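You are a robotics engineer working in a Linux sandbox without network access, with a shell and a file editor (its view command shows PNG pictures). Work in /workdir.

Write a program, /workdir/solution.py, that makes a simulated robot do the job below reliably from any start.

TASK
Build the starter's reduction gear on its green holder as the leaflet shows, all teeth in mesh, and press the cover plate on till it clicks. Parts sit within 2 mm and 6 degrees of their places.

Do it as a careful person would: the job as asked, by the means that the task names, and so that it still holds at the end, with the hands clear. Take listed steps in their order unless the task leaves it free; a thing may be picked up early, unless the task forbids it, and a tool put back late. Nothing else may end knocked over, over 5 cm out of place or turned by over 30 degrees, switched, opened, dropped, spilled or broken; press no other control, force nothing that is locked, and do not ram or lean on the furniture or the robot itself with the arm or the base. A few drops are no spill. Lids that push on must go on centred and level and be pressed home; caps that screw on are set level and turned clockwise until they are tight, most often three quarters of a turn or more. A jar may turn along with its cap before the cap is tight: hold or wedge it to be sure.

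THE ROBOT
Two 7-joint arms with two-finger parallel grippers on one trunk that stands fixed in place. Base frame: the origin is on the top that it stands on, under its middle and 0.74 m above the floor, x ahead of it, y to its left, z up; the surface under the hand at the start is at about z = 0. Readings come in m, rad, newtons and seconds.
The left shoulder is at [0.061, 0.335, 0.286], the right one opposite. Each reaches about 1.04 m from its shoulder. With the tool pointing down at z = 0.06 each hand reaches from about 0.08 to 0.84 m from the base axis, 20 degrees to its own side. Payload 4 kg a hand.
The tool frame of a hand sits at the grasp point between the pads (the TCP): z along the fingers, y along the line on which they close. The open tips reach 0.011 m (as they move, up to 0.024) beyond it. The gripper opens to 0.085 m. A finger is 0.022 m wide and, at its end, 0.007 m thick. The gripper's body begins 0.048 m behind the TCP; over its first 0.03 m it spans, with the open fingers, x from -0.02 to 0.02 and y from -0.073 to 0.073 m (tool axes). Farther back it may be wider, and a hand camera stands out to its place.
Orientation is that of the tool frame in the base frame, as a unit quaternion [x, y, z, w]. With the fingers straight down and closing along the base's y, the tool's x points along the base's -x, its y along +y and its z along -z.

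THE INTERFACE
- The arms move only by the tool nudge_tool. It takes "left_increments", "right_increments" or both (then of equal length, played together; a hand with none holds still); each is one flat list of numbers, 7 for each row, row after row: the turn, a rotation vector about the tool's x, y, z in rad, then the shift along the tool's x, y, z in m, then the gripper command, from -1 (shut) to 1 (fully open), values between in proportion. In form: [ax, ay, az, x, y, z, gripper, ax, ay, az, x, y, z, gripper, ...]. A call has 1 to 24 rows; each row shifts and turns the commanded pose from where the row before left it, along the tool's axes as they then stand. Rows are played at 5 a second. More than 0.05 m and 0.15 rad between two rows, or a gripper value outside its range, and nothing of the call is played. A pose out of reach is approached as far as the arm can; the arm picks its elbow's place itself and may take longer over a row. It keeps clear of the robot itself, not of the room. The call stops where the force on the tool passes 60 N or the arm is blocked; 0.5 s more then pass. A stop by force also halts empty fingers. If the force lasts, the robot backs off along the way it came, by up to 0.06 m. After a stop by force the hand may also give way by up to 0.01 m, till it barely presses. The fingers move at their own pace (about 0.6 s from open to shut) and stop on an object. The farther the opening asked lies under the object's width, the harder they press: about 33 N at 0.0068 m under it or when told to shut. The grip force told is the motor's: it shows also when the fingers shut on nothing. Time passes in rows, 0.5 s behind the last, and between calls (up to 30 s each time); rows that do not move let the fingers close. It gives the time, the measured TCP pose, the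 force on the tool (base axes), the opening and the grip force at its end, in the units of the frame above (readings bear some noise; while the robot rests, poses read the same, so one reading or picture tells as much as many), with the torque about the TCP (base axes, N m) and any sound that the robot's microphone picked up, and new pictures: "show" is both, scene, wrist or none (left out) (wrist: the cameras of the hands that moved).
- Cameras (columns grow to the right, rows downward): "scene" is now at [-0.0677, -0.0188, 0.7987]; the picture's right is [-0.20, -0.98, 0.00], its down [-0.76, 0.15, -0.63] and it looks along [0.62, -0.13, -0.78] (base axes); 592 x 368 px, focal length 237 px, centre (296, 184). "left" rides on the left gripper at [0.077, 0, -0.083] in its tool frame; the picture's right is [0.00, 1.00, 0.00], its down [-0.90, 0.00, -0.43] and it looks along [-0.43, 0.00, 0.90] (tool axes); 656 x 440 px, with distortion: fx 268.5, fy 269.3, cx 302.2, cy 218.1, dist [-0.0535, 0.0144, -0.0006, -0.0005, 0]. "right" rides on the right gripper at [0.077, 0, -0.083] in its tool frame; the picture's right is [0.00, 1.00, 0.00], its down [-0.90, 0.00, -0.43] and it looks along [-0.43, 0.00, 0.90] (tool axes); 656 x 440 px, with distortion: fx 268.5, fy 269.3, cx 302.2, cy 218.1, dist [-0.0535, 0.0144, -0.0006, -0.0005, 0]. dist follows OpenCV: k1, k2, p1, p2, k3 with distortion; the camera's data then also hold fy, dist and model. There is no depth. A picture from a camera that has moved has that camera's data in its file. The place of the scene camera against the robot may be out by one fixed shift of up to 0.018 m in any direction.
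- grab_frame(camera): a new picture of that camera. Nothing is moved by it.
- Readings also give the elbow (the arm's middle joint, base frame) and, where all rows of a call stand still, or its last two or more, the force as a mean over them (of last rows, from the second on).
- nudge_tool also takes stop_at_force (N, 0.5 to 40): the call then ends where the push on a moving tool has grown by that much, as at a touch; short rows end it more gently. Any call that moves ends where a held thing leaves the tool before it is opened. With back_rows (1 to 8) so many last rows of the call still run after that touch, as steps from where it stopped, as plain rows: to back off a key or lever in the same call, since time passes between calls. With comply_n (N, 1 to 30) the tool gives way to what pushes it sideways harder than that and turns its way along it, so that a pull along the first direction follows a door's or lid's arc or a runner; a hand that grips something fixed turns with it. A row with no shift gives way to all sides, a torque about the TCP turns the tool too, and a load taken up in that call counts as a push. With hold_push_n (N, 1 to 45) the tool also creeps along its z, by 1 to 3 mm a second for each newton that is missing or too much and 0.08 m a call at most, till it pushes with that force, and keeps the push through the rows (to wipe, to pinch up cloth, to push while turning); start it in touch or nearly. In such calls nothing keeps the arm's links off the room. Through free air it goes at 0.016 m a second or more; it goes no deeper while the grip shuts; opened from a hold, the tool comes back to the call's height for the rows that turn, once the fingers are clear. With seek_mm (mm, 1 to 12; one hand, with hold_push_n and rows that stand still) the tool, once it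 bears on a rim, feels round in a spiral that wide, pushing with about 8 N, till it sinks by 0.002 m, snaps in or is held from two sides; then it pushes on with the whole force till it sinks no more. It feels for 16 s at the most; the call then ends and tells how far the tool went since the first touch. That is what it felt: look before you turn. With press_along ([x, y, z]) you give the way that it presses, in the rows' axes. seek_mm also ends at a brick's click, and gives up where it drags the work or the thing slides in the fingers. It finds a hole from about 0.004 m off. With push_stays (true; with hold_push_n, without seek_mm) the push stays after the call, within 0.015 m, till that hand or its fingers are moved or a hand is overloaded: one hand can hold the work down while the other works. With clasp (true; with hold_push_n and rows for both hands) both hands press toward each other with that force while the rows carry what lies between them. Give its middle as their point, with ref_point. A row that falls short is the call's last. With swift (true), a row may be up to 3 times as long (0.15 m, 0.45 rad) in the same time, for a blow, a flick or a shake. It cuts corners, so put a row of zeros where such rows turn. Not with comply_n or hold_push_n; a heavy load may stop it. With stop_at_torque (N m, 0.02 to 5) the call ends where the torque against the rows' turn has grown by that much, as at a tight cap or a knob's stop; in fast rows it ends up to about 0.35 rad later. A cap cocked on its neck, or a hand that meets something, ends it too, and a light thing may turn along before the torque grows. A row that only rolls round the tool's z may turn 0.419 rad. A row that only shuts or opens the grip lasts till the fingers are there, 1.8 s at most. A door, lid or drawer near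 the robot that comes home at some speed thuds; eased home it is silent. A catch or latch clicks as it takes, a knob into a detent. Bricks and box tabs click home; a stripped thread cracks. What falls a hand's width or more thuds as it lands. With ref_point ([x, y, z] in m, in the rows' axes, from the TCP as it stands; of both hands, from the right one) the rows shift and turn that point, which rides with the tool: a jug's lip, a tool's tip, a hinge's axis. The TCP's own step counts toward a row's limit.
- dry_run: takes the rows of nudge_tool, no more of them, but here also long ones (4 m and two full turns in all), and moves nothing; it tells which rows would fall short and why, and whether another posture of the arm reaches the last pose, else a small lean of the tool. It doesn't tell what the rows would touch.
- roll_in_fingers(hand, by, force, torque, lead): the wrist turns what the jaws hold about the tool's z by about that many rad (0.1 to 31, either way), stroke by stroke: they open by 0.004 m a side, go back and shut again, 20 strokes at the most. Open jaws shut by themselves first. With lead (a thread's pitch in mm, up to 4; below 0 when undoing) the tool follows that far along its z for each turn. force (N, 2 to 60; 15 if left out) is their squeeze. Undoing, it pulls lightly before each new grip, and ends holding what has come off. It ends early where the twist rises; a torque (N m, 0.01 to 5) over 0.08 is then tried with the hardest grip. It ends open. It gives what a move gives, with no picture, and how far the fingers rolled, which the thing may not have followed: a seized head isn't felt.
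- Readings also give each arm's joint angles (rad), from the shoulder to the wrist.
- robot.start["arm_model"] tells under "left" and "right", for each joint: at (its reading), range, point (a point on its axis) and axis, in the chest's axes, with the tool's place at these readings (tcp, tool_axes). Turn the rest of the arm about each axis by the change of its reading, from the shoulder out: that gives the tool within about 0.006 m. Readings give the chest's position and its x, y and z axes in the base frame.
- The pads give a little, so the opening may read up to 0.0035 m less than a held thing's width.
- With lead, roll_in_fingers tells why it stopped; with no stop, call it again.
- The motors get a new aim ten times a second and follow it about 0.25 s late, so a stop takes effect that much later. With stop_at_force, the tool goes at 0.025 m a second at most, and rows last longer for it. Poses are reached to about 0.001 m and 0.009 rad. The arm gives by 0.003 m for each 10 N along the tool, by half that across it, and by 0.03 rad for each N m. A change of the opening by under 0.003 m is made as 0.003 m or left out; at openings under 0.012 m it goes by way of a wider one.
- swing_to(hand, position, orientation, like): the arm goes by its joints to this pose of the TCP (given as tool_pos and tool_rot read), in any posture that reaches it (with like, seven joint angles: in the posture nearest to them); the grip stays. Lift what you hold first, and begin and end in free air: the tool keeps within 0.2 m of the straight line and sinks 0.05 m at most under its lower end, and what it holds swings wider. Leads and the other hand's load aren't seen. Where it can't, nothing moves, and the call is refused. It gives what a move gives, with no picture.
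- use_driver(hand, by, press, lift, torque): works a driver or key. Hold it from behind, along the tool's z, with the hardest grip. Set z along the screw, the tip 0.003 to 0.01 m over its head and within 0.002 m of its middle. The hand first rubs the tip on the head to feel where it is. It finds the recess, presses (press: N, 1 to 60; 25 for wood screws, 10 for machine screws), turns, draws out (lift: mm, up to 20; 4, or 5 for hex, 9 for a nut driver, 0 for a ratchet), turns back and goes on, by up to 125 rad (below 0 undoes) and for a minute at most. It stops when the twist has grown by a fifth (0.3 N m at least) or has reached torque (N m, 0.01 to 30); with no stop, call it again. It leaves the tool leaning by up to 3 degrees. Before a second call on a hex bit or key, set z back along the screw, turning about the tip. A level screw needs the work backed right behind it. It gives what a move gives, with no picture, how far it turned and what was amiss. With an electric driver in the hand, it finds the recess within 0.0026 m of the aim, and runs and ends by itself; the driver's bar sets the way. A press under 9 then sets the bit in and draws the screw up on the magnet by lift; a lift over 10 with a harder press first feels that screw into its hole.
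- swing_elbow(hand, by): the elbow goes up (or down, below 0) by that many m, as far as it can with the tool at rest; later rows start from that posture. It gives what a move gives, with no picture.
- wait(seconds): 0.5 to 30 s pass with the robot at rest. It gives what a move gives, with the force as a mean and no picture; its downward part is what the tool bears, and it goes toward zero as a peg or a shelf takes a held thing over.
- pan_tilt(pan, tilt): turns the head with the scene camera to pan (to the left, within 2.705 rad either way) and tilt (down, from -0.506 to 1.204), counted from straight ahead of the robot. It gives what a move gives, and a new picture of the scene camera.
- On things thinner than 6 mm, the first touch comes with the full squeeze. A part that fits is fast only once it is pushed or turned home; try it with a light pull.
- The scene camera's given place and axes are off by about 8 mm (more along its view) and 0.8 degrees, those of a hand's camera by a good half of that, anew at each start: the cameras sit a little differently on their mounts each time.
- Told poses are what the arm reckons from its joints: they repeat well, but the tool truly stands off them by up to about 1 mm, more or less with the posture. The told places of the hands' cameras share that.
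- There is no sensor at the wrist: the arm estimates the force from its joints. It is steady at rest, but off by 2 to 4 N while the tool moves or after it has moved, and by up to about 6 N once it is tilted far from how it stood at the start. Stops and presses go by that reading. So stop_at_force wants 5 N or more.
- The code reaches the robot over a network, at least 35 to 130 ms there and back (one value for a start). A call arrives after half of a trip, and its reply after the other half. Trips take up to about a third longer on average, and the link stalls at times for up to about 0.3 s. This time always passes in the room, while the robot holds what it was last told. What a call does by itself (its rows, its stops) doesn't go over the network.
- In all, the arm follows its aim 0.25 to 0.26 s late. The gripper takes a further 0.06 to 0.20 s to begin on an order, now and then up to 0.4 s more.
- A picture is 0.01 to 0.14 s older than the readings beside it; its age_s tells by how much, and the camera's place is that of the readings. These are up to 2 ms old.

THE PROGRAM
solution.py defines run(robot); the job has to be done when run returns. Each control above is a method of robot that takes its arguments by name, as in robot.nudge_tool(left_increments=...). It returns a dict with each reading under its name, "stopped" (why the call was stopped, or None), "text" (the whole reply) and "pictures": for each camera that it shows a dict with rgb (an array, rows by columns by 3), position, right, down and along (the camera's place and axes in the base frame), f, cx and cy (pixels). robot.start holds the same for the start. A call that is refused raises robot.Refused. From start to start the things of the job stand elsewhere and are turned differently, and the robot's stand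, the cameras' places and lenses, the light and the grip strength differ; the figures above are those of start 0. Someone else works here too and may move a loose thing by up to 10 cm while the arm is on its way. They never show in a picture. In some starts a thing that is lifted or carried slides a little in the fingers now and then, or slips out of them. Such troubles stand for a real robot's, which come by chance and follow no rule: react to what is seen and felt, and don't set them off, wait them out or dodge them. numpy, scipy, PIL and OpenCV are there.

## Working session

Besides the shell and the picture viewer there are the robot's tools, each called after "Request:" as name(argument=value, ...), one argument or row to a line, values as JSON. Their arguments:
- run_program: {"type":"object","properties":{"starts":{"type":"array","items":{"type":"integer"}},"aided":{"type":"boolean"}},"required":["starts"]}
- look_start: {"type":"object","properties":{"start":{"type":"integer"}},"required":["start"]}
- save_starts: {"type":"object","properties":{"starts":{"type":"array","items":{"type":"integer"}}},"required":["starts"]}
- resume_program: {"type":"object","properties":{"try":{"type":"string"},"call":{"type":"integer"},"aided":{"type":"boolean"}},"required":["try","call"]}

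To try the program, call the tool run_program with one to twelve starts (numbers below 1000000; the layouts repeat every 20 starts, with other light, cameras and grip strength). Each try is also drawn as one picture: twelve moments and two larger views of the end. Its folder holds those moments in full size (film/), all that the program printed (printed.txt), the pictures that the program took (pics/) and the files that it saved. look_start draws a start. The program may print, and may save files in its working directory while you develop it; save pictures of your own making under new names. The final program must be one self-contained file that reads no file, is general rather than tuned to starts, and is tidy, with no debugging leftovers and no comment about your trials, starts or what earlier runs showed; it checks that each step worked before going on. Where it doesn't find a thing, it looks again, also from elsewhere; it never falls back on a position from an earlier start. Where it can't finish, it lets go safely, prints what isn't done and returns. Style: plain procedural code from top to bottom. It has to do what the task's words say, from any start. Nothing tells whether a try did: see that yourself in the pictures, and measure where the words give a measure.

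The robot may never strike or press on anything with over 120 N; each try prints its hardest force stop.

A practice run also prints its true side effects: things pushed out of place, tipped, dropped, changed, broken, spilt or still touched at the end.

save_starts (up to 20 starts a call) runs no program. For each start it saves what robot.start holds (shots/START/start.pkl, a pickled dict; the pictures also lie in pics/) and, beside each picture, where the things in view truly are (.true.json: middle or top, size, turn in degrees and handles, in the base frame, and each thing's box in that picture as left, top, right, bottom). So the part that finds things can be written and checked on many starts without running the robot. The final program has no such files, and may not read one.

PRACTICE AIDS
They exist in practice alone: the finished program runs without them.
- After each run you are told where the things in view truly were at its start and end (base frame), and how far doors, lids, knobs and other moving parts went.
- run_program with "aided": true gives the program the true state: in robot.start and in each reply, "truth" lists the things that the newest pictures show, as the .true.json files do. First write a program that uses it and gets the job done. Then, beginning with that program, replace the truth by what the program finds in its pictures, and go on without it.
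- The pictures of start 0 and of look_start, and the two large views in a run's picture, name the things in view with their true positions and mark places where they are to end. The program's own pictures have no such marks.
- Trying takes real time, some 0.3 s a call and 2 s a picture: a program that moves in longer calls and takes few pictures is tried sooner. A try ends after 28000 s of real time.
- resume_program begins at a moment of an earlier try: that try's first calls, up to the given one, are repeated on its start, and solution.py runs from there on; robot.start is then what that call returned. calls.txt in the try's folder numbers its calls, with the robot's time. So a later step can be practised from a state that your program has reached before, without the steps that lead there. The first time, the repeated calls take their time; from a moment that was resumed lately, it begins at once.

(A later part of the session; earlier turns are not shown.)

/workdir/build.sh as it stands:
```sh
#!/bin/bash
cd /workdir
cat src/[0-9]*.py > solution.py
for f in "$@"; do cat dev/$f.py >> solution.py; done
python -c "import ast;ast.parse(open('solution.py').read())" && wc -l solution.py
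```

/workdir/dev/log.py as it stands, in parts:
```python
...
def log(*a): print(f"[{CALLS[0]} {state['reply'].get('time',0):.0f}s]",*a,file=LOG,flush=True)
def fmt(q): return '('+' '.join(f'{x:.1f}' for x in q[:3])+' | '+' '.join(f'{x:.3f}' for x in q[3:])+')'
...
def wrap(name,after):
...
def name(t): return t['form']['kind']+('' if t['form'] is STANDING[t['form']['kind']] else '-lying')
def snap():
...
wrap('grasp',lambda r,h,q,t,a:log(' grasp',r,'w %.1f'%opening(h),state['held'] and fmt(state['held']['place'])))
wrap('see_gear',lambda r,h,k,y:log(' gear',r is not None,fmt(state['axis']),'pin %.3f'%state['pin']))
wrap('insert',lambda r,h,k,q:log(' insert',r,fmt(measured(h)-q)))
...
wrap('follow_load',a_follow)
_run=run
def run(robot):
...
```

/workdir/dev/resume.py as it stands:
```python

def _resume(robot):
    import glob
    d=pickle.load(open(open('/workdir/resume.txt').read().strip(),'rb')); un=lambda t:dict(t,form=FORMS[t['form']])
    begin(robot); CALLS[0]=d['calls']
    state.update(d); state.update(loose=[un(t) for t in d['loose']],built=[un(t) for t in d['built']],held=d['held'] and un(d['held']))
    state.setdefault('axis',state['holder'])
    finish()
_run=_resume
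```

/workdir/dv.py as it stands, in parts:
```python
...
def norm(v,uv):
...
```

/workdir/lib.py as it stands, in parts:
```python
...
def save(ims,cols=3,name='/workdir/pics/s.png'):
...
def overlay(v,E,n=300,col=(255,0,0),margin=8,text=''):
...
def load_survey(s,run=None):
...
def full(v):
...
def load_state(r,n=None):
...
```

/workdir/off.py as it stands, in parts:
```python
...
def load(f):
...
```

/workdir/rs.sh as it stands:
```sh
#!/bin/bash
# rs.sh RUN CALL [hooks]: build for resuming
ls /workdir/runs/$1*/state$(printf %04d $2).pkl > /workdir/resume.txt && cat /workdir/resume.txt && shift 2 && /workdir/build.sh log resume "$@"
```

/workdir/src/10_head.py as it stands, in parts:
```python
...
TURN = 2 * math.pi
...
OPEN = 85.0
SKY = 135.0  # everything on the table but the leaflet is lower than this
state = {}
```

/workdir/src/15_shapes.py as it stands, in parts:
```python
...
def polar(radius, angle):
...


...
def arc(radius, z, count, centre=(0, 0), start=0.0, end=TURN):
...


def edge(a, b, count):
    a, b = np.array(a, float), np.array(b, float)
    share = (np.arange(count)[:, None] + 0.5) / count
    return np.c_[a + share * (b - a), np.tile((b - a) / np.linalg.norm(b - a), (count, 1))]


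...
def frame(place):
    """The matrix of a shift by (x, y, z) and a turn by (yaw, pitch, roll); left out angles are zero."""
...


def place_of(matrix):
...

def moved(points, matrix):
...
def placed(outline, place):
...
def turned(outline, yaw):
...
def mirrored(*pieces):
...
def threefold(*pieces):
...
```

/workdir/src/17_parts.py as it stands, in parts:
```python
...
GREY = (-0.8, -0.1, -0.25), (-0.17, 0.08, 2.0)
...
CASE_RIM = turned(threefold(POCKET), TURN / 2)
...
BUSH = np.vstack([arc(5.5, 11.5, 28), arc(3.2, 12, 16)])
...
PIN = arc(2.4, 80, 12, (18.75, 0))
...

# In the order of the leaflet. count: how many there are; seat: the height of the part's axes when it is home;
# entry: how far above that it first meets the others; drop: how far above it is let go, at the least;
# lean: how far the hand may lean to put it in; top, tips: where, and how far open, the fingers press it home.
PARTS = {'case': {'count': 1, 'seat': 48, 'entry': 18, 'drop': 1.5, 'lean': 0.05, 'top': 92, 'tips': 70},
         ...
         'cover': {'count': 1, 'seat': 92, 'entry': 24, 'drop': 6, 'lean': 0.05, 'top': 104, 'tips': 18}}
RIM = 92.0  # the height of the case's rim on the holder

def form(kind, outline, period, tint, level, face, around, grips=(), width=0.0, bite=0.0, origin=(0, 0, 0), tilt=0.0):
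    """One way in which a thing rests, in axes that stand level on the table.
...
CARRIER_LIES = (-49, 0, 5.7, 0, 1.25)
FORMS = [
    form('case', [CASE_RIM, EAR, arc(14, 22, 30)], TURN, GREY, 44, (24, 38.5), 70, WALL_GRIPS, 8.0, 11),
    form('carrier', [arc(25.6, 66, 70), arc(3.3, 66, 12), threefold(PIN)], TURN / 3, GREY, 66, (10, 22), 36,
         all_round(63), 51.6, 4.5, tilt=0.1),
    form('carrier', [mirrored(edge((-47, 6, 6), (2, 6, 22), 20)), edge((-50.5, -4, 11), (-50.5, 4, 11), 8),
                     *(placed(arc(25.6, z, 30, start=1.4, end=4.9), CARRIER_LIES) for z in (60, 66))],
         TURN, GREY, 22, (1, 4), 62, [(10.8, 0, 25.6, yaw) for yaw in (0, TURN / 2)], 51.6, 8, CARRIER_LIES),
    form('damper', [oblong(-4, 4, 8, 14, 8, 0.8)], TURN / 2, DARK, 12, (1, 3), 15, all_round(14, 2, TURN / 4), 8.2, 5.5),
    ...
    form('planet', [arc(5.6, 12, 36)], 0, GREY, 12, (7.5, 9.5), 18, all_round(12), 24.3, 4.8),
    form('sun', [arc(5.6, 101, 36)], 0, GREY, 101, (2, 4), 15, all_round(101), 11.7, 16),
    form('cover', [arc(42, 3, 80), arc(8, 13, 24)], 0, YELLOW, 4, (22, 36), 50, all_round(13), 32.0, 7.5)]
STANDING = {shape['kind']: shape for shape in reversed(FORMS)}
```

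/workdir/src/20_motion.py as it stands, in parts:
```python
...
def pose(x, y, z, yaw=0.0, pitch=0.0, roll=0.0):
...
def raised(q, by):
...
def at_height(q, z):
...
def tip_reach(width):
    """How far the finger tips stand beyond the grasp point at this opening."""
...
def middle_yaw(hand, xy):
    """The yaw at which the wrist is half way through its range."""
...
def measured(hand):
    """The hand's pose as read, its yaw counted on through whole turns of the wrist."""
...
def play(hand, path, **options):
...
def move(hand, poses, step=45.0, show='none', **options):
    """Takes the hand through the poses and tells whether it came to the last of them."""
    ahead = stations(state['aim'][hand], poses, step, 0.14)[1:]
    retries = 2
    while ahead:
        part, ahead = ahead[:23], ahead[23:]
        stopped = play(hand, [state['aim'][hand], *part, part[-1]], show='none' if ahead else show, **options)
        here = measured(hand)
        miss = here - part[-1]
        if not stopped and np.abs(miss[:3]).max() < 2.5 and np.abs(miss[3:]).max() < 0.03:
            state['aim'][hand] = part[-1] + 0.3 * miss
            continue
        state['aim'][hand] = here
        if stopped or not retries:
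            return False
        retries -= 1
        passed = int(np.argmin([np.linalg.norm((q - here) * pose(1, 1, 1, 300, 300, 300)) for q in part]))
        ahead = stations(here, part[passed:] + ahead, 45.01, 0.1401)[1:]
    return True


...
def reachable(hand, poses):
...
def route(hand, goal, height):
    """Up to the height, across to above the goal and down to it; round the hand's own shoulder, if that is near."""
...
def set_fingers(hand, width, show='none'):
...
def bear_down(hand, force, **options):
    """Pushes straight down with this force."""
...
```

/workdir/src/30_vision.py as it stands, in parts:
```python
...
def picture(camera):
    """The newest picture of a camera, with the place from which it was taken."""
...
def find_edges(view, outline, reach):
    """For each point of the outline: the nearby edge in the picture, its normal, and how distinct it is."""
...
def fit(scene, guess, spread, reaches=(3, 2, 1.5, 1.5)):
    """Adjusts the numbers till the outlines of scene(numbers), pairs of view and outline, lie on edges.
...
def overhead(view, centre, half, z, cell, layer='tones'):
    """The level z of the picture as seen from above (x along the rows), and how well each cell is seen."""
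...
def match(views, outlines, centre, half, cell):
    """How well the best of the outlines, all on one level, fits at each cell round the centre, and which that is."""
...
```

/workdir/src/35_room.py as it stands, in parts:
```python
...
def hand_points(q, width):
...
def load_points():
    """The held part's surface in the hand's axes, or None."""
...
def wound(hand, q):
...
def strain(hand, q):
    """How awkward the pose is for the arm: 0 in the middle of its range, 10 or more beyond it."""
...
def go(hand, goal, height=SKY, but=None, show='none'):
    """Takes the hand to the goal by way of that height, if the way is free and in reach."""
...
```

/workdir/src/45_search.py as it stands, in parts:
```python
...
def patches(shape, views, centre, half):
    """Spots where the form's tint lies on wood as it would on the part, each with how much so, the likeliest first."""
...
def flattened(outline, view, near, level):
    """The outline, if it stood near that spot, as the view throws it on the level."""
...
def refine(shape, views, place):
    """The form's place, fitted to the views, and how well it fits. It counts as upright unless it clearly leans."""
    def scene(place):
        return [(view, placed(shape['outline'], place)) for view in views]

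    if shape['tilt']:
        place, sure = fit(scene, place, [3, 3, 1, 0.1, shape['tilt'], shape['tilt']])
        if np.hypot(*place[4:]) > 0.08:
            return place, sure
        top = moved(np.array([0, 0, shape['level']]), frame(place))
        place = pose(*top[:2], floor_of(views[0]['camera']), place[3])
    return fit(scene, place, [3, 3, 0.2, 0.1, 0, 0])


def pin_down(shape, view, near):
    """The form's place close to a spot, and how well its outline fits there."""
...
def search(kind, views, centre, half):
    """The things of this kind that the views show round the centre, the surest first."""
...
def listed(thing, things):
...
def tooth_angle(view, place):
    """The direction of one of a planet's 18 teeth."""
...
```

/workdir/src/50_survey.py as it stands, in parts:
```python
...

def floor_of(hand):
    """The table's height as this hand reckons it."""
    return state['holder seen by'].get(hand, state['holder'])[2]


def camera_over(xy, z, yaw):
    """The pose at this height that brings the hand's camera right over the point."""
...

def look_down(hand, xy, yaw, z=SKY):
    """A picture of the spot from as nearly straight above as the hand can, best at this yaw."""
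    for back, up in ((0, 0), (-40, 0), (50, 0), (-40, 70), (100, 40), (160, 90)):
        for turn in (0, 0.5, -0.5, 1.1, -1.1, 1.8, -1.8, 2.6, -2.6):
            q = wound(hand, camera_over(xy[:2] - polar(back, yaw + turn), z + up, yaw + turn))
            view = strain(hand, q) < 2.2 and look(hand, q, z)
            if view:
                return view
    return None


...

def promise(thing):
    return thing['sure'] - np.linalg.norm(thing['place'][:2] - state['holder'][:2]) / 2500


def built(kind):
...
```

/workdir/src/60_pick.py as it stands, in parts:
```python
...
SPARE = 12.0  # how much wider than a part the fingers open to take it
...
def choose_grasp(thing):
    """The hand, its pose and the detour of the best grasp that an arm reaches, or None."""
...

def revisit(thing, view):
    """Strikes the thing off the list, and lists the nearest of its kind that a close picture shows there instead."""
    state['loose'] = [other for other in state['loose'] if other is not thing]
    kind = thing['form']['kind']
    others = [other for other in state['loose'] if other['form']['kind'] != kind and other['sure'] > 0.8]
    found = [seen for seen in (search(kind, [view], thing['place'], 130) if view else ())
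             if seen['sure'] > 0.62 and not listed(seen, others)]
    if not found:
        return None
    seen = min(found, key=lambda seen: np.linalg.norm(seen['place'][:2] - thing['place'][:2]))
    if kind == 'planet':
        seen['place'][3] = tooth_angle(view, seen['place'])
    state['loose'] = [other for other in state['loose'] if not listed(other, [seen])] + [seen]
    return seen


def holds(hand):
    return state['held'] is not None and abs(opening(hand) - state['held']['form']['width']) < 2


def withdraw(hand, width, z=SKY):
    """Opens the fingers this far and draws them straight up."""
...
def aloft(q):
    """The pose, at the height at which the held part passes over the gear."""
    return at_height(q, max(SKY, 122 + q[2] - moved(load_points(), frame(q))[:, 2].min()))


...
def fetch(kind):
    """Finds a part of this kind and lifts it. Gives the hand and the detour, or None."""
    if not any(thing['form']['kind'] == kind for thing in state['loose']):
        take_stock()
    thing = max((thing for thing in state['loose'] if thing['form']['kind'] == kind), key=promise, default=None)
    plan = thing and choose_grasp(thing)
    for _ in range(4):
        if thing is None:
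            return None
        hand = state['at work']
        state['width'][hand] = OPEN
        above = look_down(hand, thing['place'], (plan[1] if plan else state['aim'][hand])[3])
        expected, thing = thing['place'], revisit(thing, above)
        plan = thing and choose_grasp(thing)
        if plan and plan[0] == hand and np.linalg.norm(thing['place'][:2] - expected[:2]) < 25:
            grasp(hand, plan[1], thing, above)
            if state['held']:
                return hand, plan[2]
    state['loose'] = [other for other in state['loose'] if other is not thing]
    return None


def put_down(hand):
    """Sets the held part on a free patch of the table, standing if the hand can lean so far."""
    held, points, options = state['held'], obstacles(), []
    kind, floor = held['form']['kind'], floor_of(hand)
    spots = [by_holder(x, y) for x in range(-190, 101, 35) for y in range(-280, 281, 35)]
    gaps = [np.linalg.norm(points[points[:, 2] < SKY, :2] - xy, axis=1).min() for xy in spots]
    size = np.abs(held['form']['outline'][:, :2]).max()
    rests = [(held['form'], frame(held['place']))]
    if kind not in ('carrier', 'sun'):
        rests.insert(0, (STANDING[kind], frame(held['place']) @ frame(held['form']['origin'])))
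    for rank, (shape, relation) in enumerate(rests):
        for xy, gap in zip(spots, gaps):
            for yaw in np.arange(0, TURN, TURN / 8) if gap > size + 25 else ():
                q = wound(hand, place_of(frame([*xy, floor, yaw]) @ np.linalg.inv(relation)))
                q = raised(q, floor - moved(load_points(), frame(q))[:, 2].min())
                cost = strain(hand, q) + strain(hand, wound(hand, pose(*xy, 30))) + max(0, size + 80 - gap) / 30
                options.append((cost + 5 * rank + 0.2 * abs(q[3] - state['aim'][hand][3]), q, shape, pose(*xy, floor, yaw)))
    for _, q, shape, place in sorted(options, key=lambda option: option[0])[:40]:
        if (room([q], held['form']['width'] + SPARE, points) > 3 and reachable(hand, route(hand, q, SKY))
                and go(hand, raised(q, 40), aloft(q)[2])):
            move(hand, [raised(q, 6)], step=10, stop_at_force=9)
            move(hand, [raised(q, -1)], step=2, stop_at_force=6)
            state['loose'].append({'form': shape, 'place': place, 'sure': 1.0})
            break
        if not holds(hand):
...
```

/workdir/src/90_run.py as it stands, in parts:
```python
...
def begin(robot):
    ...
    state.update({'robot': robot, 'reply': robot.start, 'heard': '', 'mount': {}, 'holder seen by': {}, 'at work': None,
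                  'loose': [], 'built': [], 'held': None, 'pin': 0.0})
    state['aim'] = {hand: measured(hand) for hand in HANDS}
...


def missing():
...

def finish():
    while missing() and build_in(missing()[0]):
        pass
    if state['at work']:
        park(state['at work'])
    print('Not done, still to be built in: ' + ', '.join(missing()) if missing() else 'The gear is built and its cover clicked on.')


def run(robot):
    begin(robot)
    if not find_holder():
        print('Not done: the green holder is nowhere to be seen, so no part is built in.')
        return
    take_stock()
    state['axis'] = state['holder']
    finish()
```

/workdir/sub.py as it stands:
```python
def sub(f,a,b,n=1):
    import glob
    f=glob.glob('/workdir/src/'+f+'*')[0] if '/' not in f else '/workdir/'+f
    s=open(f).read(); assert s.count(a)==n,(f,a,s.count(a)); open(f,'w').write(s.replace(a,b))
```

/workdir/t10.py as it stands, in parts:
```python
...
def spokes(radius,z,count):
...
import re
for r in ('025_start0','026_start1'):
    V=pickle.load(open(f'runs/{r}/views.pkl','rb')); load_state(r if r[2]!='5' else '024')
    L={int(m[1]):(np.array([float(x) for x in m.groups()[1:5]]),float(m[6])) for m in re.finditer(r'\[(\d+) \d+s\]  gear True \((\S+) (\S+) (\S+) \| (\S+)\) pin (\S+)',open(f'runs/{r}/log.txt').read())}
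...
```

```bash
cd /workdir && cat > src/70_seat.py <<'E'
# ---------------------------------------------------------------- putting a part into the gear

def gear_place(hand):
    """The gear's axis on the table and the direction of its ear, as this hand reckons them."""
    return holder_for(hand) + state['play']


def homes(hand, kind):
    """The places, all alike, in which the next part of this kind is at home."""
    *axis, floor, ear = gear_place(hand)
    pocket, pin = (first + built(kind) * TURN / 3 for first in (ear + TURN / 2, state['pin']))
    meshed = pin - (48 * (pin - ear - TURN / 2) - TURN / 2) / 18
    out, yaw, count = {'case': ((0, 0), ear, 1), 'damper': (polar(42.95, pocket), pocket, 2),
                       'ring': ((0, 0), pocket, 3), 'bush': (polar(18.75, pin), 0, 18),
                       'planet': (polar(18.75, pin), meshed, 18)}.get(kind, ((0, 0), 0, 18))
    return [pose(*np.add(axis, out), floor + PARTS[kind]['seat'], yaw + k * TURN / count) for k in range(count)]


def see_gear(hand):
    """Looks down on the gear, and notes how its case and the carrier's pins stand. Gives the picture, or None."""
    state['width'][hand] = OPEN
    view = look_down(hand, state['holder'], state['aim'][hand][3], back=28)
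    if view is None:
        return None
    rim = placed(CASE_RIM, [0, 0, PARTS['case']['seat']])
    axis, sure = fit(lambda place: [(view, placed(rim, place))], holder_for(hand), [2, 2, 0.2, 0.03])
    if sure > 0.5:
        state['play'] = (axis - holder_for(hand)) * [0.5, 0.5, 0, 1]
    if built('carrier') and not built('sun'):
        top = np.vstack([threefold(PIN)] + [turned(placed(BUSH, [18.75, 0, 66]), k * TURN / 3) for k in range(built('bush'))])
        top = placed(top, [0, 0, PARTS['carrier']['seat']])
        yaws = state['pin'] + np.arange(-TURN / 6, TURN / 6, 0.02)
        _, best, _ = match([view], [flattened(placed(top, [0, 0, axis[2], yaw]), view, axis, 90) for yaw in yaws], axis, 30, 0.3)
        place, _ = fit(lambda place: [(view, placed(top, place))], [*axis[:3], yaws[best[100, 100]]], [0.3, 0.3, 0.1, 0.05])
        state['pin'] = place[3]
    return view


def seen_home(hand, kind):
    """Whether a picture shows the next part of this kind in its place."""
    view = see_gear(hand)
    if view is None:
        return False
    _, _, distinct, seen = find_edges(view, placed(MARKS[kind], homes(hand, kind)[0]), 2)
    return seen.any() and np.median(distinct[seen]) > 0.78


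def insert(hand, kind, q):
    """Lowers the held part, feeling for its hole if need be, as far as the fingers can go with it."""
    part, width = PARTS[kind], state['held']['form']['width']
    clear = 0 if kind == 'case' else floor_of(hand) + RIM + 1 - hand_points(q, width)[:, 2].min()
    drop = max(part['drop'], clear)
    lead = load_points()[np.argmin(moved(load_points(), frame(q))[:, 2])]
    for seek, twist in ((3, 0), (4, 0.12), (5, -0.12)):
        q = q + pose(0, 0, 0, twist * (kind in ('planet', 'sun')))
        hover = raised(q, part['entry'] + 4)
        move(hand, [hover], step=20)
        trim(hand, hover, 0.45, lead)
        for _ in range(2):
            if not holds(hand):
                return False
            if move(hand, [raised(q, drop)], step=2, stop_at_force=6):
                return True
        bear_down(hand, 8, seek_mm=seek)
        miss = measured(hand) - q
        if miss[2] < drop + 2 and np.hypot(*miss[:2]) < seek + 2:
            return move(hand, [at_height(state['aim'][hand], q[2] + drop)], step=10)
        move(hand, [raised(state['aim'][hand], 20)], step=20)
    return False


def seat(hand, kind):
    """Carries the held part to the gear and lets it go there, once it has entered its place."""
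    relation = frame(state['held']['place']) @ frame(state['held']['form']['origin'])
    poses = [wound(hand, place_of(frame(home) @ np.linalg.inv(relation))) for home in homes(hand, kind)]
    for q in sorted(poses, key=lambda q: strain(hand, q) + 0.2 * abs(q[3] - state['aim'][hand][3])):
        if holds(hand) and reachable(hand, route(hand, raised(q, PARTS[kind]['drop']), SKY)) and go(hand, aloft(q)):
            if insert(hand, kind, q):
                withdraw(hand, state['held']['form']['width'] + 7, state['aim'][hand][2] + 25)
            return


def press_home(hand, kind):
    """Presses the part down with the finger tips, and tells whether they then rest where its top should be."""
    part = PARTS[kind]
    q = pose(*homes(hand, kind)[0][:2], floor_of(hand) + part['top'] + tip_reach(part['tips']), state['aim'][hand][3])
    state['width'][hand] = part['tips']
    move(hand, [at_height(q, max(state['aim'][hand][2], q[2] + 20))])
    move(hand, [raised(q, 12)], step=8, stop_at_force=8)
    move(hand, [raised(q, -4)], step=2, stop_at_force=7)
    state['heard'] = ''
    for force in part['press']:
        if measured(hand)[2] > q[2] + 1.5 or kind == 'cover' and 'snap' not in state['heard']:
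            bear_down(hand, force)
    down = abs(measured(hand)[2] - q[2]) < 1.5
    withdraw(hand, part['tips'])
    return down


def build_in(kind):
    """Gets the next part of this kind into the gear, trying anew where that fails."""
    for _ in range(10):
        fetched = fetch(kind)
        if fetched is None:
            continue
        hand, detour = fetched
        if not detour:
            seat(hand, kind)
        if holds(hand):
            put_down(hand)
            continue
        last_seen = state['aim'][hand]
        if state['held']:
            withdraw(hand, state['width'][hand] + SPARE)
        if np.linalg.norm(last_seen[:2] - state['holder'][:2]) < 70 and press_home(hand, kind) and seen_home(hand, kind):
            state['built'].append({'form': STANDING[kind], 'place': homes(hand, kind)[0]})
            return True
        look_about(hand, kind, last_seen)
    return False


E
python3 - <<'E'
from sub import sub
# parts
sub('17',"""# In the order of the leaflet.""","""# Edges that a picture of the gear shows only when the part is at home.
MARKS = {'case': CASE_RIM, 'carrier': arc(25.6, 66, 60), 'damper': mirrored(edge((-2.5, 3.6, 13), (2.5, 3.6, 13), 8)),
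         'ring': spokes(30, 13.5, 100), 'bush': arc(5.5, 11.5, 28), 'planet': spokes(11, 11.5, 50),
         'sun': arc(5.5, 101, 36), 'cover': arc(16, 13, 40)}

# In the order of the leaflet.""")
s=open('/workdir/src/17_parts.py').read()
a=s.index("# lean: how far"); b=s.index("RIM = 92.0")
s=s[:a]+"""# lean: how far the hand may lean to put it in; top, tips, press: where, how far open and with which forces
# the fingers press it home.
PARTS = {kind: dict(zip(('count', 'seat', 'entry', 'drop', 'lean', 'top', 'tips', 'press'), row)) for kind, *row in (
    ('case', 1, 48, 18, 1.5, 0.05, 92, 70, (12, 25)),
    ('carrier', 1, 11, 60, 20, 0.95, 77, 0, (15,)),
    ('damper', 3, 78, 14, 4, 0.05, 92, 0, (15,)),
    ('ring', 1, 78, 14, 4, 0.05, 92, 58, (15,)),
    ('bush', 3, 77, 14, 4, 0.05, 91.5, 0, (15,)),
    ('planet', 3, 77, 15, 4, 0.05, 91.5, 0, (15,)),
    ('sun', 1, 14, 13, 5.5, 0.95, 115, 0, (15,)),
    ('cover', 1, 92, 24, 5, 0.05, 105, 18, (15, 25, 35, 45)))}
"""+s[b:]
open('/workdir/src/17_parts.py','w').write(s)
sub('15',"def edge(a, b, count):","""def spokes(radius, z, count):
    return arc(radius, z, count)[:, [0, 1, 2, 4, 3, 5]] * [1, 1, 1, 1, -1, 1]


def edge(a, b, count):""")
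sub('17',"form('sun', [arc(5.6, 101, 36)]","form('sun', [arc(4.9, 101, 30), arc(6, 100, 36)]")
sub('20',"state['aim'][hand] = part[-1] + 0.3 * miss","state['aim'][hand] = part[-1] + (0.3 if np.abs(miss).max() < 1.3 else 1) * miss")
sub('45',"return fit(scene, place, [3, 3, 0.2, 0.1, 0, 0])","return fit(scene, place, [3, 3, 0.2 + 8 * shape['tilt'], 0.1 * bool(shape['period']), 0, 0])")
sub('50','''def floor_of(hand):
    """The table's height as this hand reckons it."""
    return state['holder seen by'].get(hand, state['holder'])[2]
''','''def holder_for(hand):
    """The holder's place as this hand reckons it."""
    return state['holder seen by'].get(hand, state['holder'])


def floor_of(hand):
    return holder_for(hand)[2]
''')
sub('50','''def look_down(hand, xy, yaw, z=SKY):
    """A picture of the spot from as nearly straight above as the hand can, best at this yaw."""
    for back, up in ((0, 0), (-40, 0), (50, 0), (-40, 70), (100, 40), (160, 90)):
        for turn in (0, 0.5, -0.5, 1.1, -1.1, 1.8, -1.8, 2.6, -2.6):
            q = wound(hand, camera_over(xy[:2] - polar(back, yaw + turn), z + up, yaw + turn))
''','''def look_down(hand, xy, yaw, z=SKY, back=0):
    """A picture of the spot from as nearly above it as the hand can; best at this yaw, and this far back."""
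    for more, up in ((0, 0), (50, 0), (-30, 70), (100, 40), (160, 90)):
        for turn in (0, 0.5, -0.5, 1.1, -1.1, 1.8, -1.8, 2.6, -2.6):
            q = wound(hand, camera_over(xy[:2] - polar(back + more, yaw + turn), z + up, yaw + turn))
''')
sub('50','''def promise(thing):''','''def look_about(hand, kind, spot):
    """Lists the things of this kind that two high pictures show round the spot."""
    state['width'][hand] = OPEN
    views = [look_down(hand, spot, middle_yaw(hand, spot) + turn, 240, 40) for turn in (-TURN / 4, TURN / 4)]
    found = search(kind, [view for view in views if view], spot, 260) if any(views) else []
    state['loose'] += [thing for thing in found if not listed(thing, state['loose'])][:2]


def promise(thing):''')
sub('60','''    return at_height(q, max(SKY, 122 + q[2] - moved(load_points(), frame(q))[:, 2].min()))''',
'''    return at_height(q, max(SKY, (125 if built('sun') else 110) + q[2] - moved(load_points(), frame(q))[:, 2].min()))''')
sub('60',"seen['sure'] > 0.62","seen['sure'] > 0.55")
sub('60','''        plan = thing and choose_grasp(thing)
        if plan and plan[0]''','''        if thing is None:
            return look_about(hand, kind, expected)
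        plan = choose_grasp(thing)
        if plan and plan[0]''')
sub('60','''    plan = thing and choose_grasp(thing)
    for _ in range(4):
        if thing is None:
            return None
''','''    if thing is None:
        return None
    plan = choose_grasp(thing)
    for _ in range(4):
''')
sub('60','''    kind, floor = held['form']['kind'], floor_of(hand)
''','''    kind, floor = held['form']['kind'], floor_of(hand)
    move(hand, [aloft(state['aim'][hand])], step=25)
''')
sub('90',"'pin': 0.0}","'pin': 0.0, 'play': np.zeros(4)}")
sub('90',"    state['axis'] = state['holder']\n","")
sub('dev/resume.py',"    state.setdefault('axis',state['holder'])\n","")
s=open('/workdir/dev/log.py').read()
a=s.index("wrap('see_gear'"); b=s.index("_run=run")
s=s[:a]+'''def a_gear(v,h):
    if not v: return log(' gear NO VIEW')
    k=missing()[0]; _,_,w,seen=find_edges(v,placed(MARKS[k],homes(h,k)[0]),2); _,_,w2,_=find_edges(dict(v,tones=v['tones']/4),placed(MARKS[k],homes(h,k)[0]),2)
    log(' gear',state['play'],'pin %.3f'%state['pin'],k,'mark %.2f seen %.2f'%(4*np.median(w2[seen]),seen.mean()))
wrap('see_gear',a_gear)
wrap('insert',lambda r,h,k,q:log(' insert',r,fmt(measured(h)-q)))
wrap('put_down',lambda r,h:log(' PUT DOWN'))
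wrap('look_about',lambda r,h,k,s:log(' ABOUT',fmt(s),' '.join(f"{name(t)}({t['place'][0]:.0f},{t['place'][1]:.0f}){t['sure']:.2f}" for t in state['loose'] if t['form']['kind']==k)))
wrap('press_home',lambda r,h,k:log(' press',r))
def a_build(r,k): log('BUILT',k,r,'real %.0f'%(time.time()-T0)); snap()
wrap('build_in',a_build)
'''+s[b:]
open('/workdir/dev/log.py','w').write(s)
open('/workdir/dev/inhand.py','w').write('''
_trim=trim
def trim(hand,*a):
    _trim(hand,*a)
    if holds(hand):
        set_fingers(hand,state['width'][hand],show='wrist'); picture(hand)
''')
E
cat > t9.py <<'E'
from lib import *
ims=[]
for r,n,k,xy in (('025_start0',375,'sun',(463,144)),('026_start1',579,'sun',(462,161)),('026_start1',96,'carrier',(144.9,86.3)),('026_start1',149,'carrier',(144.9,86.3)),('026_start1',93,'carrier',(144.9,86.3)),('026_start8',77,'carrier',(431.6,10.7))):
    V=pickle.load(open(f'runs/{r}/views.pkl','rb')); load_state(r if r[2]!='5' else '024')
    v=full([v for v in V if v['n']==n][0])
    sh=FORMS[2] if k=='carrier' else STANDING[k]
    ps=sorted(patches(sh,[v],np.array(xy),130),key=lambda p:np.linalg.norm(p[1]-xy))
    p,s=pin_down(sh,v,ps[0][1]); print('   ',fmt(p),s,len(ps))
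    ims.append(overlay(v,placed(sh['outline'],p),330,margin=14))
V=pickle.load(open(f'runs/026_start1/views.pkl','rb'))
v=full([v for v in V if v['n']==159][0]); ims.append(overlay(v,placed(placed(FORMS[2]['outline'],v['held'][1]),v['tool']),330,margin=30))
v=full([v for v in V if 152<=v['n']<=155][0]); ims.append(overlay(v,placed(FORMS[2]['outline'],pose(144.8,86.1,-.5,2.469)),330,margin=30))
save(ims,4)
E
python t9.py
```

```text
    (462.9 144.2 -0.6 | 0.000 0.000 0.000) 0.6138741820964472 3
    (461.9 160.3 -1.0 | 0.000 0.000 0.000) 0.6359096339652843 2
    (144.6 86.0 -0.7 | 2.468 0.000 0.000) 0.5944117880511962 12
    (143.6 87.6 -0.9 | 2.436 0.000 0.000) 0.46897015493159155 7
    (144.8 86.3 -0.5 | 2.473 0.000 0.000) 0.6878605768192497 12
    (432.4 13.9 -0.7 | 5.796 0.000 0.000) 0.5006037702413191 1
```

View /workdir/pics/s.png

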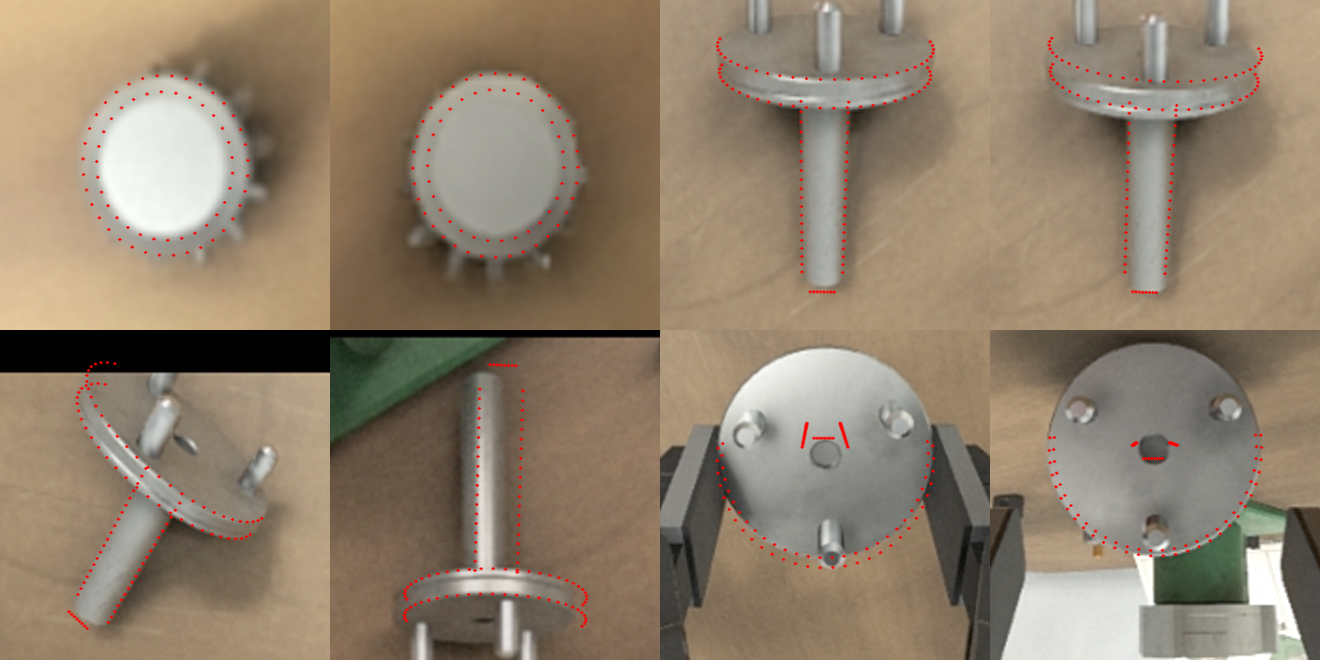

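```bash
cd /workdir && cat > t11.py <<'E'
from lib import *
S=[]
for r,lo,hi,true in (('026_start1',92,152,pose(144.8,86.2,0,2.47)),('026_start8',0,400,None)):
    V=pickle.load(open(f'runs/{r}/views.pkl','rb')); load_state(r)
    c=np.array([153,79.]) if true is not None else np.array([422,16.])
    vs=[v for v in V if lo<=v['n']<=hi and np.linalg.norm(v['eye'][:2]-c)<130 and (v['mount'][3:]!=0).any()]
    for v in vs[:9]:
        v=full(v)
        if overhead(v,c,25,20,25)[1].min()>0: S.append((r,v,c,dict(state)))
V,T=load_survey(17); t=[x for x in T if 'carrier' in x['name']][0]; c=np.array(t['centre'][:2])*1000; print(t)
for v in V:
    if np.linalg.norm(v['eye'][:2]-c)<170 and overhead(v,c,25,20,25)[1].min()>0: S.append(('17',v,c,dict(state)))
sh=FORMS[2]; old=sh['outline']
shaft=mirrored(edge((-47,6,6.3),(2,6,22.5),14))
variants={'old':old,
 'full':np.vstack([shaft,edge((-49.5,-4,11),(-49.5,4,11),6),placed(arc(25.7,60,30,start=1.4,end=4.9),CARRIER_LIES),placed(arc(25.7,66,60),CARRIER_LIES)]),
 'ends':np.vstack([shaft,edge((-49.5,-4,11),(-49.5,4,11),6),placed(np.vstack([arc(25.7,60,24,start=1.4,end=4.9),arc(25.7,66,44),mirrored(edge((0,26,60.5),(0,26,65.5),9))]),CARRIER_LIES)])}
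for r,v,c,st in S:
    state.update(st); out=f'{r} h{v["eye"][2]:.0f} d{np.linalg.norm(v["eye"][:2]-c):3.0f}'
    ps=sorted(patches(sh,[v],c,130),key=lambda p:np.linalg.norm(p[1]-c))
    out+=' p%.2f@%2.0f'%(ps[0][0],np.linalg.norm(ps[0][1]-c)) if ps else ' none'
    for k,o in variants.items():
        sh['outline']=o; p,s=pin_down(sh,v,c+3); out+=f'  {k} {p[0]:.1f} {p[1]:.1f} {p[3]%TURN:.2f} {s:.2f}'
    print(out)
E
python t11.py
```

```text
{'name': 'planet carrier', 'centre': [0.292, 0.113, 0.018], 'size': [0.052, 0.052, 0.08], 'yaw': -122.0, 'tilt': 72, 'foot_top_z': [-0.029, 0.065]}
026_start1 h221 d 80 p1.00@ 2  old 144.8 86.3 2.47 0.68  full 144.7 86.3 2.47 0.68  ends 144.8 86.4 2.47 0.67
026_start1 h221 d 15 p1.00@ 2  old 144.2 86.2 2.50 0.51  full 144.5 86.1 2.47 0.58  ends 144.6 86.1 2.47 0.63
026_start1 h343 d103 p1.00@ 1  old 144.4 85.9 2.47 0.72  full 144.3 86.1 2.48 0.63  ends 144.2 85.9 2.48 0.67
026_start1 h221 d 15 p1.00@ 4  old 144.3 86.3 2.50 0.50  full 144.7 86.1 2.47 0.58  ends 144.7 86.1 2.47 0.63
026_start8 h224 d  9 p0.38@27  old 430.9 10.8 5.84 0.64  full 430.3 9.3 5.87 0.48  ends 431.0 10.7 5.84 0.62
026_start8 h230 d120 p0.81@ 7  old 431.0 11.3 5.85 0.76  full 431.2 11.2 5.85 0.68  ends 431.2 11.2 5.85 0.63
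026_start8 h353 d120 p0.93@ 1  old 430.9 11.2 5.84 0.63  full 431.1 10.9 5.83 0.70  ends 431.1 11.1 5.84 0.66
026_start8 h228 d 95 p0.86@ 3  old 431.7 11.1 5.83 0.75  full 431.8 11.0 5.83 0.68  ends 431.8 11.1 5.84 0.67
026_start8 h354 d119 p0.81@ 1  old 430.8 11.0 5.83 0.68  full 430.9 10.9 5.83 0.69  ends 430.7 10.6 5.83 0.64
026_start8 h231 d116 p0.82@14  old 430.7 11.0 5.84 0.69  full 430.8 10.8 5.84 0.64  ends 430.8 10.8 5.84 0.60
17 h352 d103 p0.97@20  old 283.4 122.2 2.37 0.75  full 283.3 122.2 2.37 0.66  ends 283.4 122.3 2.37 0.71
17 h227 d117 p1.00@35  old 283.6 121.7 2.37 0.78  full 283.4 122.0 2.37 0.67  ends 283.5 122.0 2.36 0.70
17 h352 d 97 p0.98@30  old 282.9 121.4 2.36 0.72  full 282.8 121.6 2.36 0.67  ends 282.9 121.7 2.36 0.74
17 h353 d151 p0.98@23  old 283.3 122.1 2.37 0.73  full 283.3 122.1 2.37 0.72  ends 283.3 122.1 2.36 0.75
17 h352 d 80 p0.97@29  old 283.9 122.1 2.37 0.80  full 283.8 122.1 2.37 0.80  ends 283.8 122.1 2.37 0.75
17 h355 d108 p0.97@22  old 283.0 120.4 2.37 0.62  full 283.2 120.5 2.37 0.58  ends 283.4 120.7 2.37 0.64
17 h230 d130 p1.00@36  old 284.3 120.2 2.35 0.63  full 284.3 120.3 2.36 0.58  ends 284.2 120.0 2.37 0.61
17 h356 d146 p0.97@24  old 284.0 120.3 2.34 0.65  full 284.0 120.3 2.35 0.66  ends 283.8 120.3 2.34 0.66
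17 h231 d125 p1.00@36  old 284.3 120.2 2.35 0.65  full 284.2 120.3 2.36 0.58  ends 284.5 120.4 2.33 0.59
17 h355 d 96 p0.96@30  old 283.4 120.4 2.36 0.63  full 283.3 120.6 2.37 0.60  ends 283.3 120.7 2.36 0.62
```

```bash
cd /workdir && python3 - <<'E'
from sub import sub
sub('17',"arc(4.9, 101, 30), arc(6, 100, 36)","arc(4.4, 101, 24), arc(6, 100, 36)")
s=open('/workdir/src/17_parts.py').read()
a=s.index("    form('carrier', [mirrored(edge((-47"); b=s.index("         TURN, GREY, 22")
s=s[:a]+"""    form('carrier', [mirrored(edge((-47, 6, 6.3), (2, 6, 22.5), 14)), edge((-49.5, -4, 11), (-49.5, 4, 11), 6),
                     placed(np.vstack([arc(25.7, 60, 24, start=1.4, end=4.9), arc(25.7, 66, 44),
                                       mirrored(edge((0, 26, 60.5), (0, 26, 65.5), 9))]), CARRIER_LIES)],
"""+s[b:]
open('/workdir/src/17_parts.py','w').write(s)
s=open('/workdir/src/60_pick.py').read()
a=s.index("def revisit"); b=s.index("def holds")
s=s[:a]+'''def revisit(thing, view):
    """Strikes the thing off the list, and lists it anew if the close picture shows it there or near by."""
    state['loose'] = [other for other in state['loose'] if other is not thing]
    if view is None:
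        return None
    kind = thing['form']['kind']
    place, sure = pin_down(thing['form'], view, thing['place'][:2])
    seen = dict(thing, place=place)
    if sure < 0.58:
        others = [other for other in state['loose'] if other['form']['kind'] != kind and other['sure'] > 0.8]
        seen = max((seen for seen in search(kind, [view], thing['place'], 130) if not listed(seen, others)),
                   key=lambda seen: seen['sure'], default=None)
        if seen is None or seen['sure'] < 0.55:
            return None
    if kind == 'planet':
        seen['place'][3] = tooth_angle(view, seen['place'])
    state['loose'] = [other for other in state['loose'] if not listed(other, [seen])] + [seen]
    return seen


'''+s[b:]
open('/workdir/src/60_pick.py','w').write(s)
open('/workdir/dev/drops.py','w').write('''
def finish():
    import json
    rng=np.random.default_rng(1)
    for kind in ['case','case','case','ring','ring','cover','cover','carrier','sun','damper','damper','damper','damper','damper','bush','bush','bush','bush','bush','planet','planet','planet','planet']:
        if not any(t['form']['kind']==kind for t in state['loose']): continue
        f=fetch(kind)
        if not f: log('NOFETCH',kind); continue
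        hand=f[0]; shape=state['held']['form']; at=state['aim'][hand].copy()
        state['width'][hand]=shape['width']+3
        play(hand,[at,at+pose(0,15,0),at+pose(0,30,0),at+pose(0,45,0),at+pose(0,45,0)]); state['aim'][hand]=at+pose(0,45,0)
        state['held']=None; state['width'][hand]=OPEN
        v=look_down(hand,at,at[3],240,60)
        t=v['truth']
        if isinstance(t,dict): t=[x for l in t.values() for x in (l['things'] if isinstance(l,dict) else l)]
        key={'case':'gear case','carrier':'planet carrier','damper':'gear damper','ring':'ring gear','bush':'planet bush','planet':'planet gear','sun':'sun gear','cover':'cover plate'}[kind]
        t=[x for x in t if x['name']==key]
        if not t: log('DROP',kind,'not in view'); continue
        x=min(t,key=lambda x:np.linalg.norm(np.array(x['centre'][:2])*1000-at[:2]))
        log('DROP',kind,fmt(at),x)
        if x['tilt']<5: state['loose'].append({'form':shape,'place':pose(*(np.array(x['centre'][:2])*1000),0),'sure':1.2})
''')
sub('dev/resume.py',"    state.update(d);","    d.pop('axis',0); state.update(d);")
E
ls runs/024_start0; ./rs.sh 024 50 drops 2>&1 | tail -2
```

```text
calls.txt
film
film.png
joints.txt
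log.txt
pics
printed.txt
solution.py
state0052.pkl
state0078.pkl
state0396.pkl
views.pkl
ls: cannot access '/workdir/runs/024*/state0050.pkl': No such file or directory
```

```bash
cd /workdir && ./rs.sh 024 52 drops 2>&1 | tail -2
```

```text
/workdir/runs/024_start0/state0052.pkl
1275 solution.py
```

Request:
resume_program(
  try="024_start0",
  call=52,
  aided=true,
)

```text
start 0: the program ran to its end; ended at 522 s after 314 calls; force stops 0; side effects: none; picture: runs/027_start0/film.png
truly, at the start (base frame, m): gear case middle [0.328, 0.108, 0.022], turned -125.0 degrees; planet carrier middle [0.504, 0.296, 0.04], turned 7.0 degrees; ring gear middle [0.463, 0.056, 0.007], turned -96.0 degrees; sun gear middle [0.463, 0.144, 0.08], turned -95.0 degrees; planet bush middle [0.37, -0.158, 0.006], turned -1.0 degrees; planet gear middle [0.467, -0.048, 0.006], turned 75.0 degrees; planet bush middle [0.322, -0.183, 0.006], turned -165.0 degrees; planet gear middle [0.243, -0.255, 0.006], turned -161.0 degrees; gear damper middle [0.26, -0.311, 0.007], turned 170.0 degrees; planet gear middle [0.406, -0.19, 0.006], turned 170.0 degrees; cover plate middle [0.462, -0.367, 0.007], turned -30.0 degrees; wooden shaft block middle [0.466, 0.184, 0.032], turned -95.0 degrees; gear leaflet middle [0.625, -0.002, 0.133], turned -91.0 degrees; end cover middle [0.462, 0.435, 0.024], turned -100.0 degrees; blue regulator middle [0.352, 0.421, 0.01], turned -102.0 degrees
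truly, at the end (base frame, m): gear case middle [0.279, 0.113, 0.022], turned -140.0 degrees; planet carrier middle [0.504, 0.3, 0.04], turned 16.0 degrees; ring gear middle [0.401, 0.101, 0.007], turned 9.0 degrees; sun gear middle [0.478, 0.081, 0.008], turned 137.0 degrees; planet bush middle [0.34, -0.138, 0.005], turned -110.0 degrees; planet gear middle [0.461, -0.047, 0.006], turned 74.0 degrees; gear damper middle [0.343, -0.115, 0.004], turned 56.0 degrees; planet bush middle [0.306, -0.146, 0.005], turned 26.0 degrees; planet gear middle [0.243, -0.255, 0.006], turned -161.0 degrees; gear damper middle [0.26, -0.311, 0.007], turned 170.0 degrees; planet bush middle [0.207, -0.162, 0.005], turned -111.0 degrees; planet gear middle [0.343, -0.197, 0.006], turned 89.0 degrees; cover plate middle [0.463, -0.329, 0.007], turned -29.0 degrees; gear leaflet middle [0.625, -0.002, 0.133], turned -91.0 degrees; wooden shaft block middle [0.466, 0.184, 0.032], turned -95.0 degrees; orange t-shirt middle [0.342, -0.945, 0.002], its own corners (two of the hem, then the upper outer ends) [[0.103, -1.318, 0.002], [0.6, -1.305, 0.002], [0.699, -0.753, 0.001], [-0.025, -0.772, 0.001]], the middle of its top edge [0.334, -0.631, 0.002], 100% lying open
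```

```bash
cd /workdir; r=$(ls runs | tail -1); grep "DROP\|NOFETCH\|Trace\|Error\|left the\|HEARD" runs/$r/log.txt | cut -c1-230 | sed "s/'name'.*'centre'//; s/'size.*'yaw'/yaw/"
```

```text
[65 119s]   HEARD thud
[67 121s] DROP case (293.8 88.0 167.8 | -0.833 0.000 0.001) {: [0.306, 0.113, 0.022], yaw: -138.0, 'tilt': 0, 'foot_top_z': [0.0, 0.044]}
[79 138s]   HEARD thud
[81 140s] DROP case (268.6 100.3 167.8 | -1.052 0.001 -0.000) {: [0.289, 0.113, 0.022], yaw: -143.0, 'tilt': 0, 'foot_top_z': [0.0, 0.044]}
[93 157s]   HEARD thud
[95 158s] DROP case (250.3 104.0 168.2 | -1.140 -0.000 -0.001) {: [0.279, 0.113, 0.022], yaw: -140.0, 'tilt': 0, 'foot_top_z': [0.0, 0.044]}
[107 176s]   HEARD thud
[109 178s] DROP ring (467.9 56.5 134.8 | -2.198 -0.001 0.001) {: [0.461, 0.075, 0.007], yaw: -96.0, 'tilt': 0, 'foot_top_z': [0.0, 0.014]}
[124 199s] DROP ring (466.0 75.9 135.1 | -1.151 0.000 -0.001) {: [0.401, 0.101, 0.007], yaw: 9.0, 'tilt': 180, 'foot_top_z': [0.0, 0.014]}
[136 218s]   HEARD thud
[138 219s] DROP cover (462.4 -367.1 139.1 | -1.396 0.000 0.001) {: [0.463, -0.351, 0.007], yaw: -26.0, 'tilt': 0, 'foot_top_z': [0.0, 0.013]}
[150 236s]   HEARD thud
[152 238s] DROP cover (463.6 -350.9 139.6 | -1.396 -0.001 -0.000) {: [0.463, -0.329, 0.007], yaw: -29.0, 'tilt': 0, 'foot_top_z': [0.0, 0.013]}
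[167 262s]   HEARD thud
[169 263s] DROP carrier (504.3 297.1 190.0 | 3.407 0.001 0.000) {: [0.504, 0.3, 0.04], yaw: 16.0, 'tilt': 0, 'foot_top_z': [0.0, 0.08]}
[181 278s]   HEARD thud
[183 280s] DROP sun (463.0 144.3 161.1 | 3.140 -0.001 0.001) {: [0.478, 0.081, 0.008], yaw: 137.0, 'tilt': 96, 'foot_top_z': [-0.003, 0.019]}
[196 299s]   HEARD thud
[198 301s] DROP damper (227.0 -90.0 142.9 | 1.331 -0.001 0.001) {: [0.343, -0.115, 0.004], yaw: 56.0, 'tilt': 90, 'foot_top_z': [0.0, 0.008]}
[210 317s]   HEARD thud
[212 319s] DROP damper (201.2 79.0 143.5 | 1.951 -0.000 0.000) {: [0.2, 0.079, 0.007], yaw: -166.0, 'tilt': 0, 'foot_top_z': [0.0, 0.014]}
[224 335s]   HEARD thud
[226 337s] DROP damper (200.0 78.6 142.7 | 1.814 0.001 -0.001) {: [0.201, 0.098, 0.007], yaw: -173.0, 'tilt': 0, 'foot_top_z': [0.0, 0.014]}
[238 353s]   HEARD thud
[240 354s] DROP damper (200.9 97.9 142.9 | 1.685 -0.001 0.000) {: [0.203, 0.115, 0.007], yaw: 175.0, 'tilt': 0, 'foot_top_z': [0.0, 0.014]}
[252 370s]   HEARD thud
[254 372s] DROP damper (202.9 115.0 142.7 | 1.491 0.000 -0.000) {: [0.201, 0.136, 0.007], yaw: -168.0, 'tilt': 0, 'foot_top_z': [0.0, 0.014]}
[266 389s]   HEARD thud
[268 390s] DROP bush (369.8 -157.6 142.3 | 1.747 0.000 0.000) {: [0.338, -0.143, 0.005], yaw: 71.0, 'tilt': 90, 'foot_top_z': [-0.002, 0.013]}
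[280 407s]   HEARD thud
[282 409s] DROP bush (322.2 -182.9 141.4 | 1.745 -0.001 -0.000) {: [0.306, -0.146, 0.005], yaw: 26.0, 'tilt': 90, 'foot_top_z': [-0.001, 0.012]}
[294 426s]   HEARD thud
[296 428s] DROP bush (193.2 -181.2 141.7 | 1.744 -0.000 0.000) {: [0.193, -0.17, 0.006], yaw: -65.0, 'tilt': 0, 'foot_top_z': [0.0, 0.012]}
[308 444s]   HEARD thud
[310 446s] DROP bush (193.0 -170.0 141.9 | 1.746 -0.001 -0.001) {: [0.207, -0.162, 0.005], yaw: -111.0, 'tilt': 90, 'foot_top_z': [-0.002, 0.013]}
[322 464s]   HEARD thud
[324 466s] DROP planet (406.2 -190.1 141.4 | 1.920 0.000 0.000) {: [0.383, -0.192, 0.006], yaw: 164.0, 'tilt': 0, 'foot_top_z': [0.0, 0.012]}
[336 482s]   HEARD thud
[338 484s] DROP planet (383.8 -191.9 141.8 | 2.169 -0.001 0.000) {: [0.377, -0.179, 0.006], yaw: 164.0, 'tilt': 0, 'foot_top_z': [0.0, 0.012]}
[350 502s]   HEARD thud
[352 503s] DROP planet (377.7 -179.3 141.1 | 2.157 0.000 0.001) {: [0.343, -0.197, 0.006], yaw: 89.0, 'tilt': 180, 'foot_top_z': [0.0, 0.012]}
[364 521s]   HEARD thud
[366 522s] DROP planet (468.0 -48.5 141.1 | 2.688 0.000 0.000) {: [0.461, -0.047, 0.006], yaw: 74.0, 'tilt': 0, 'foot_top_z': [0.0, 0.012]}
```

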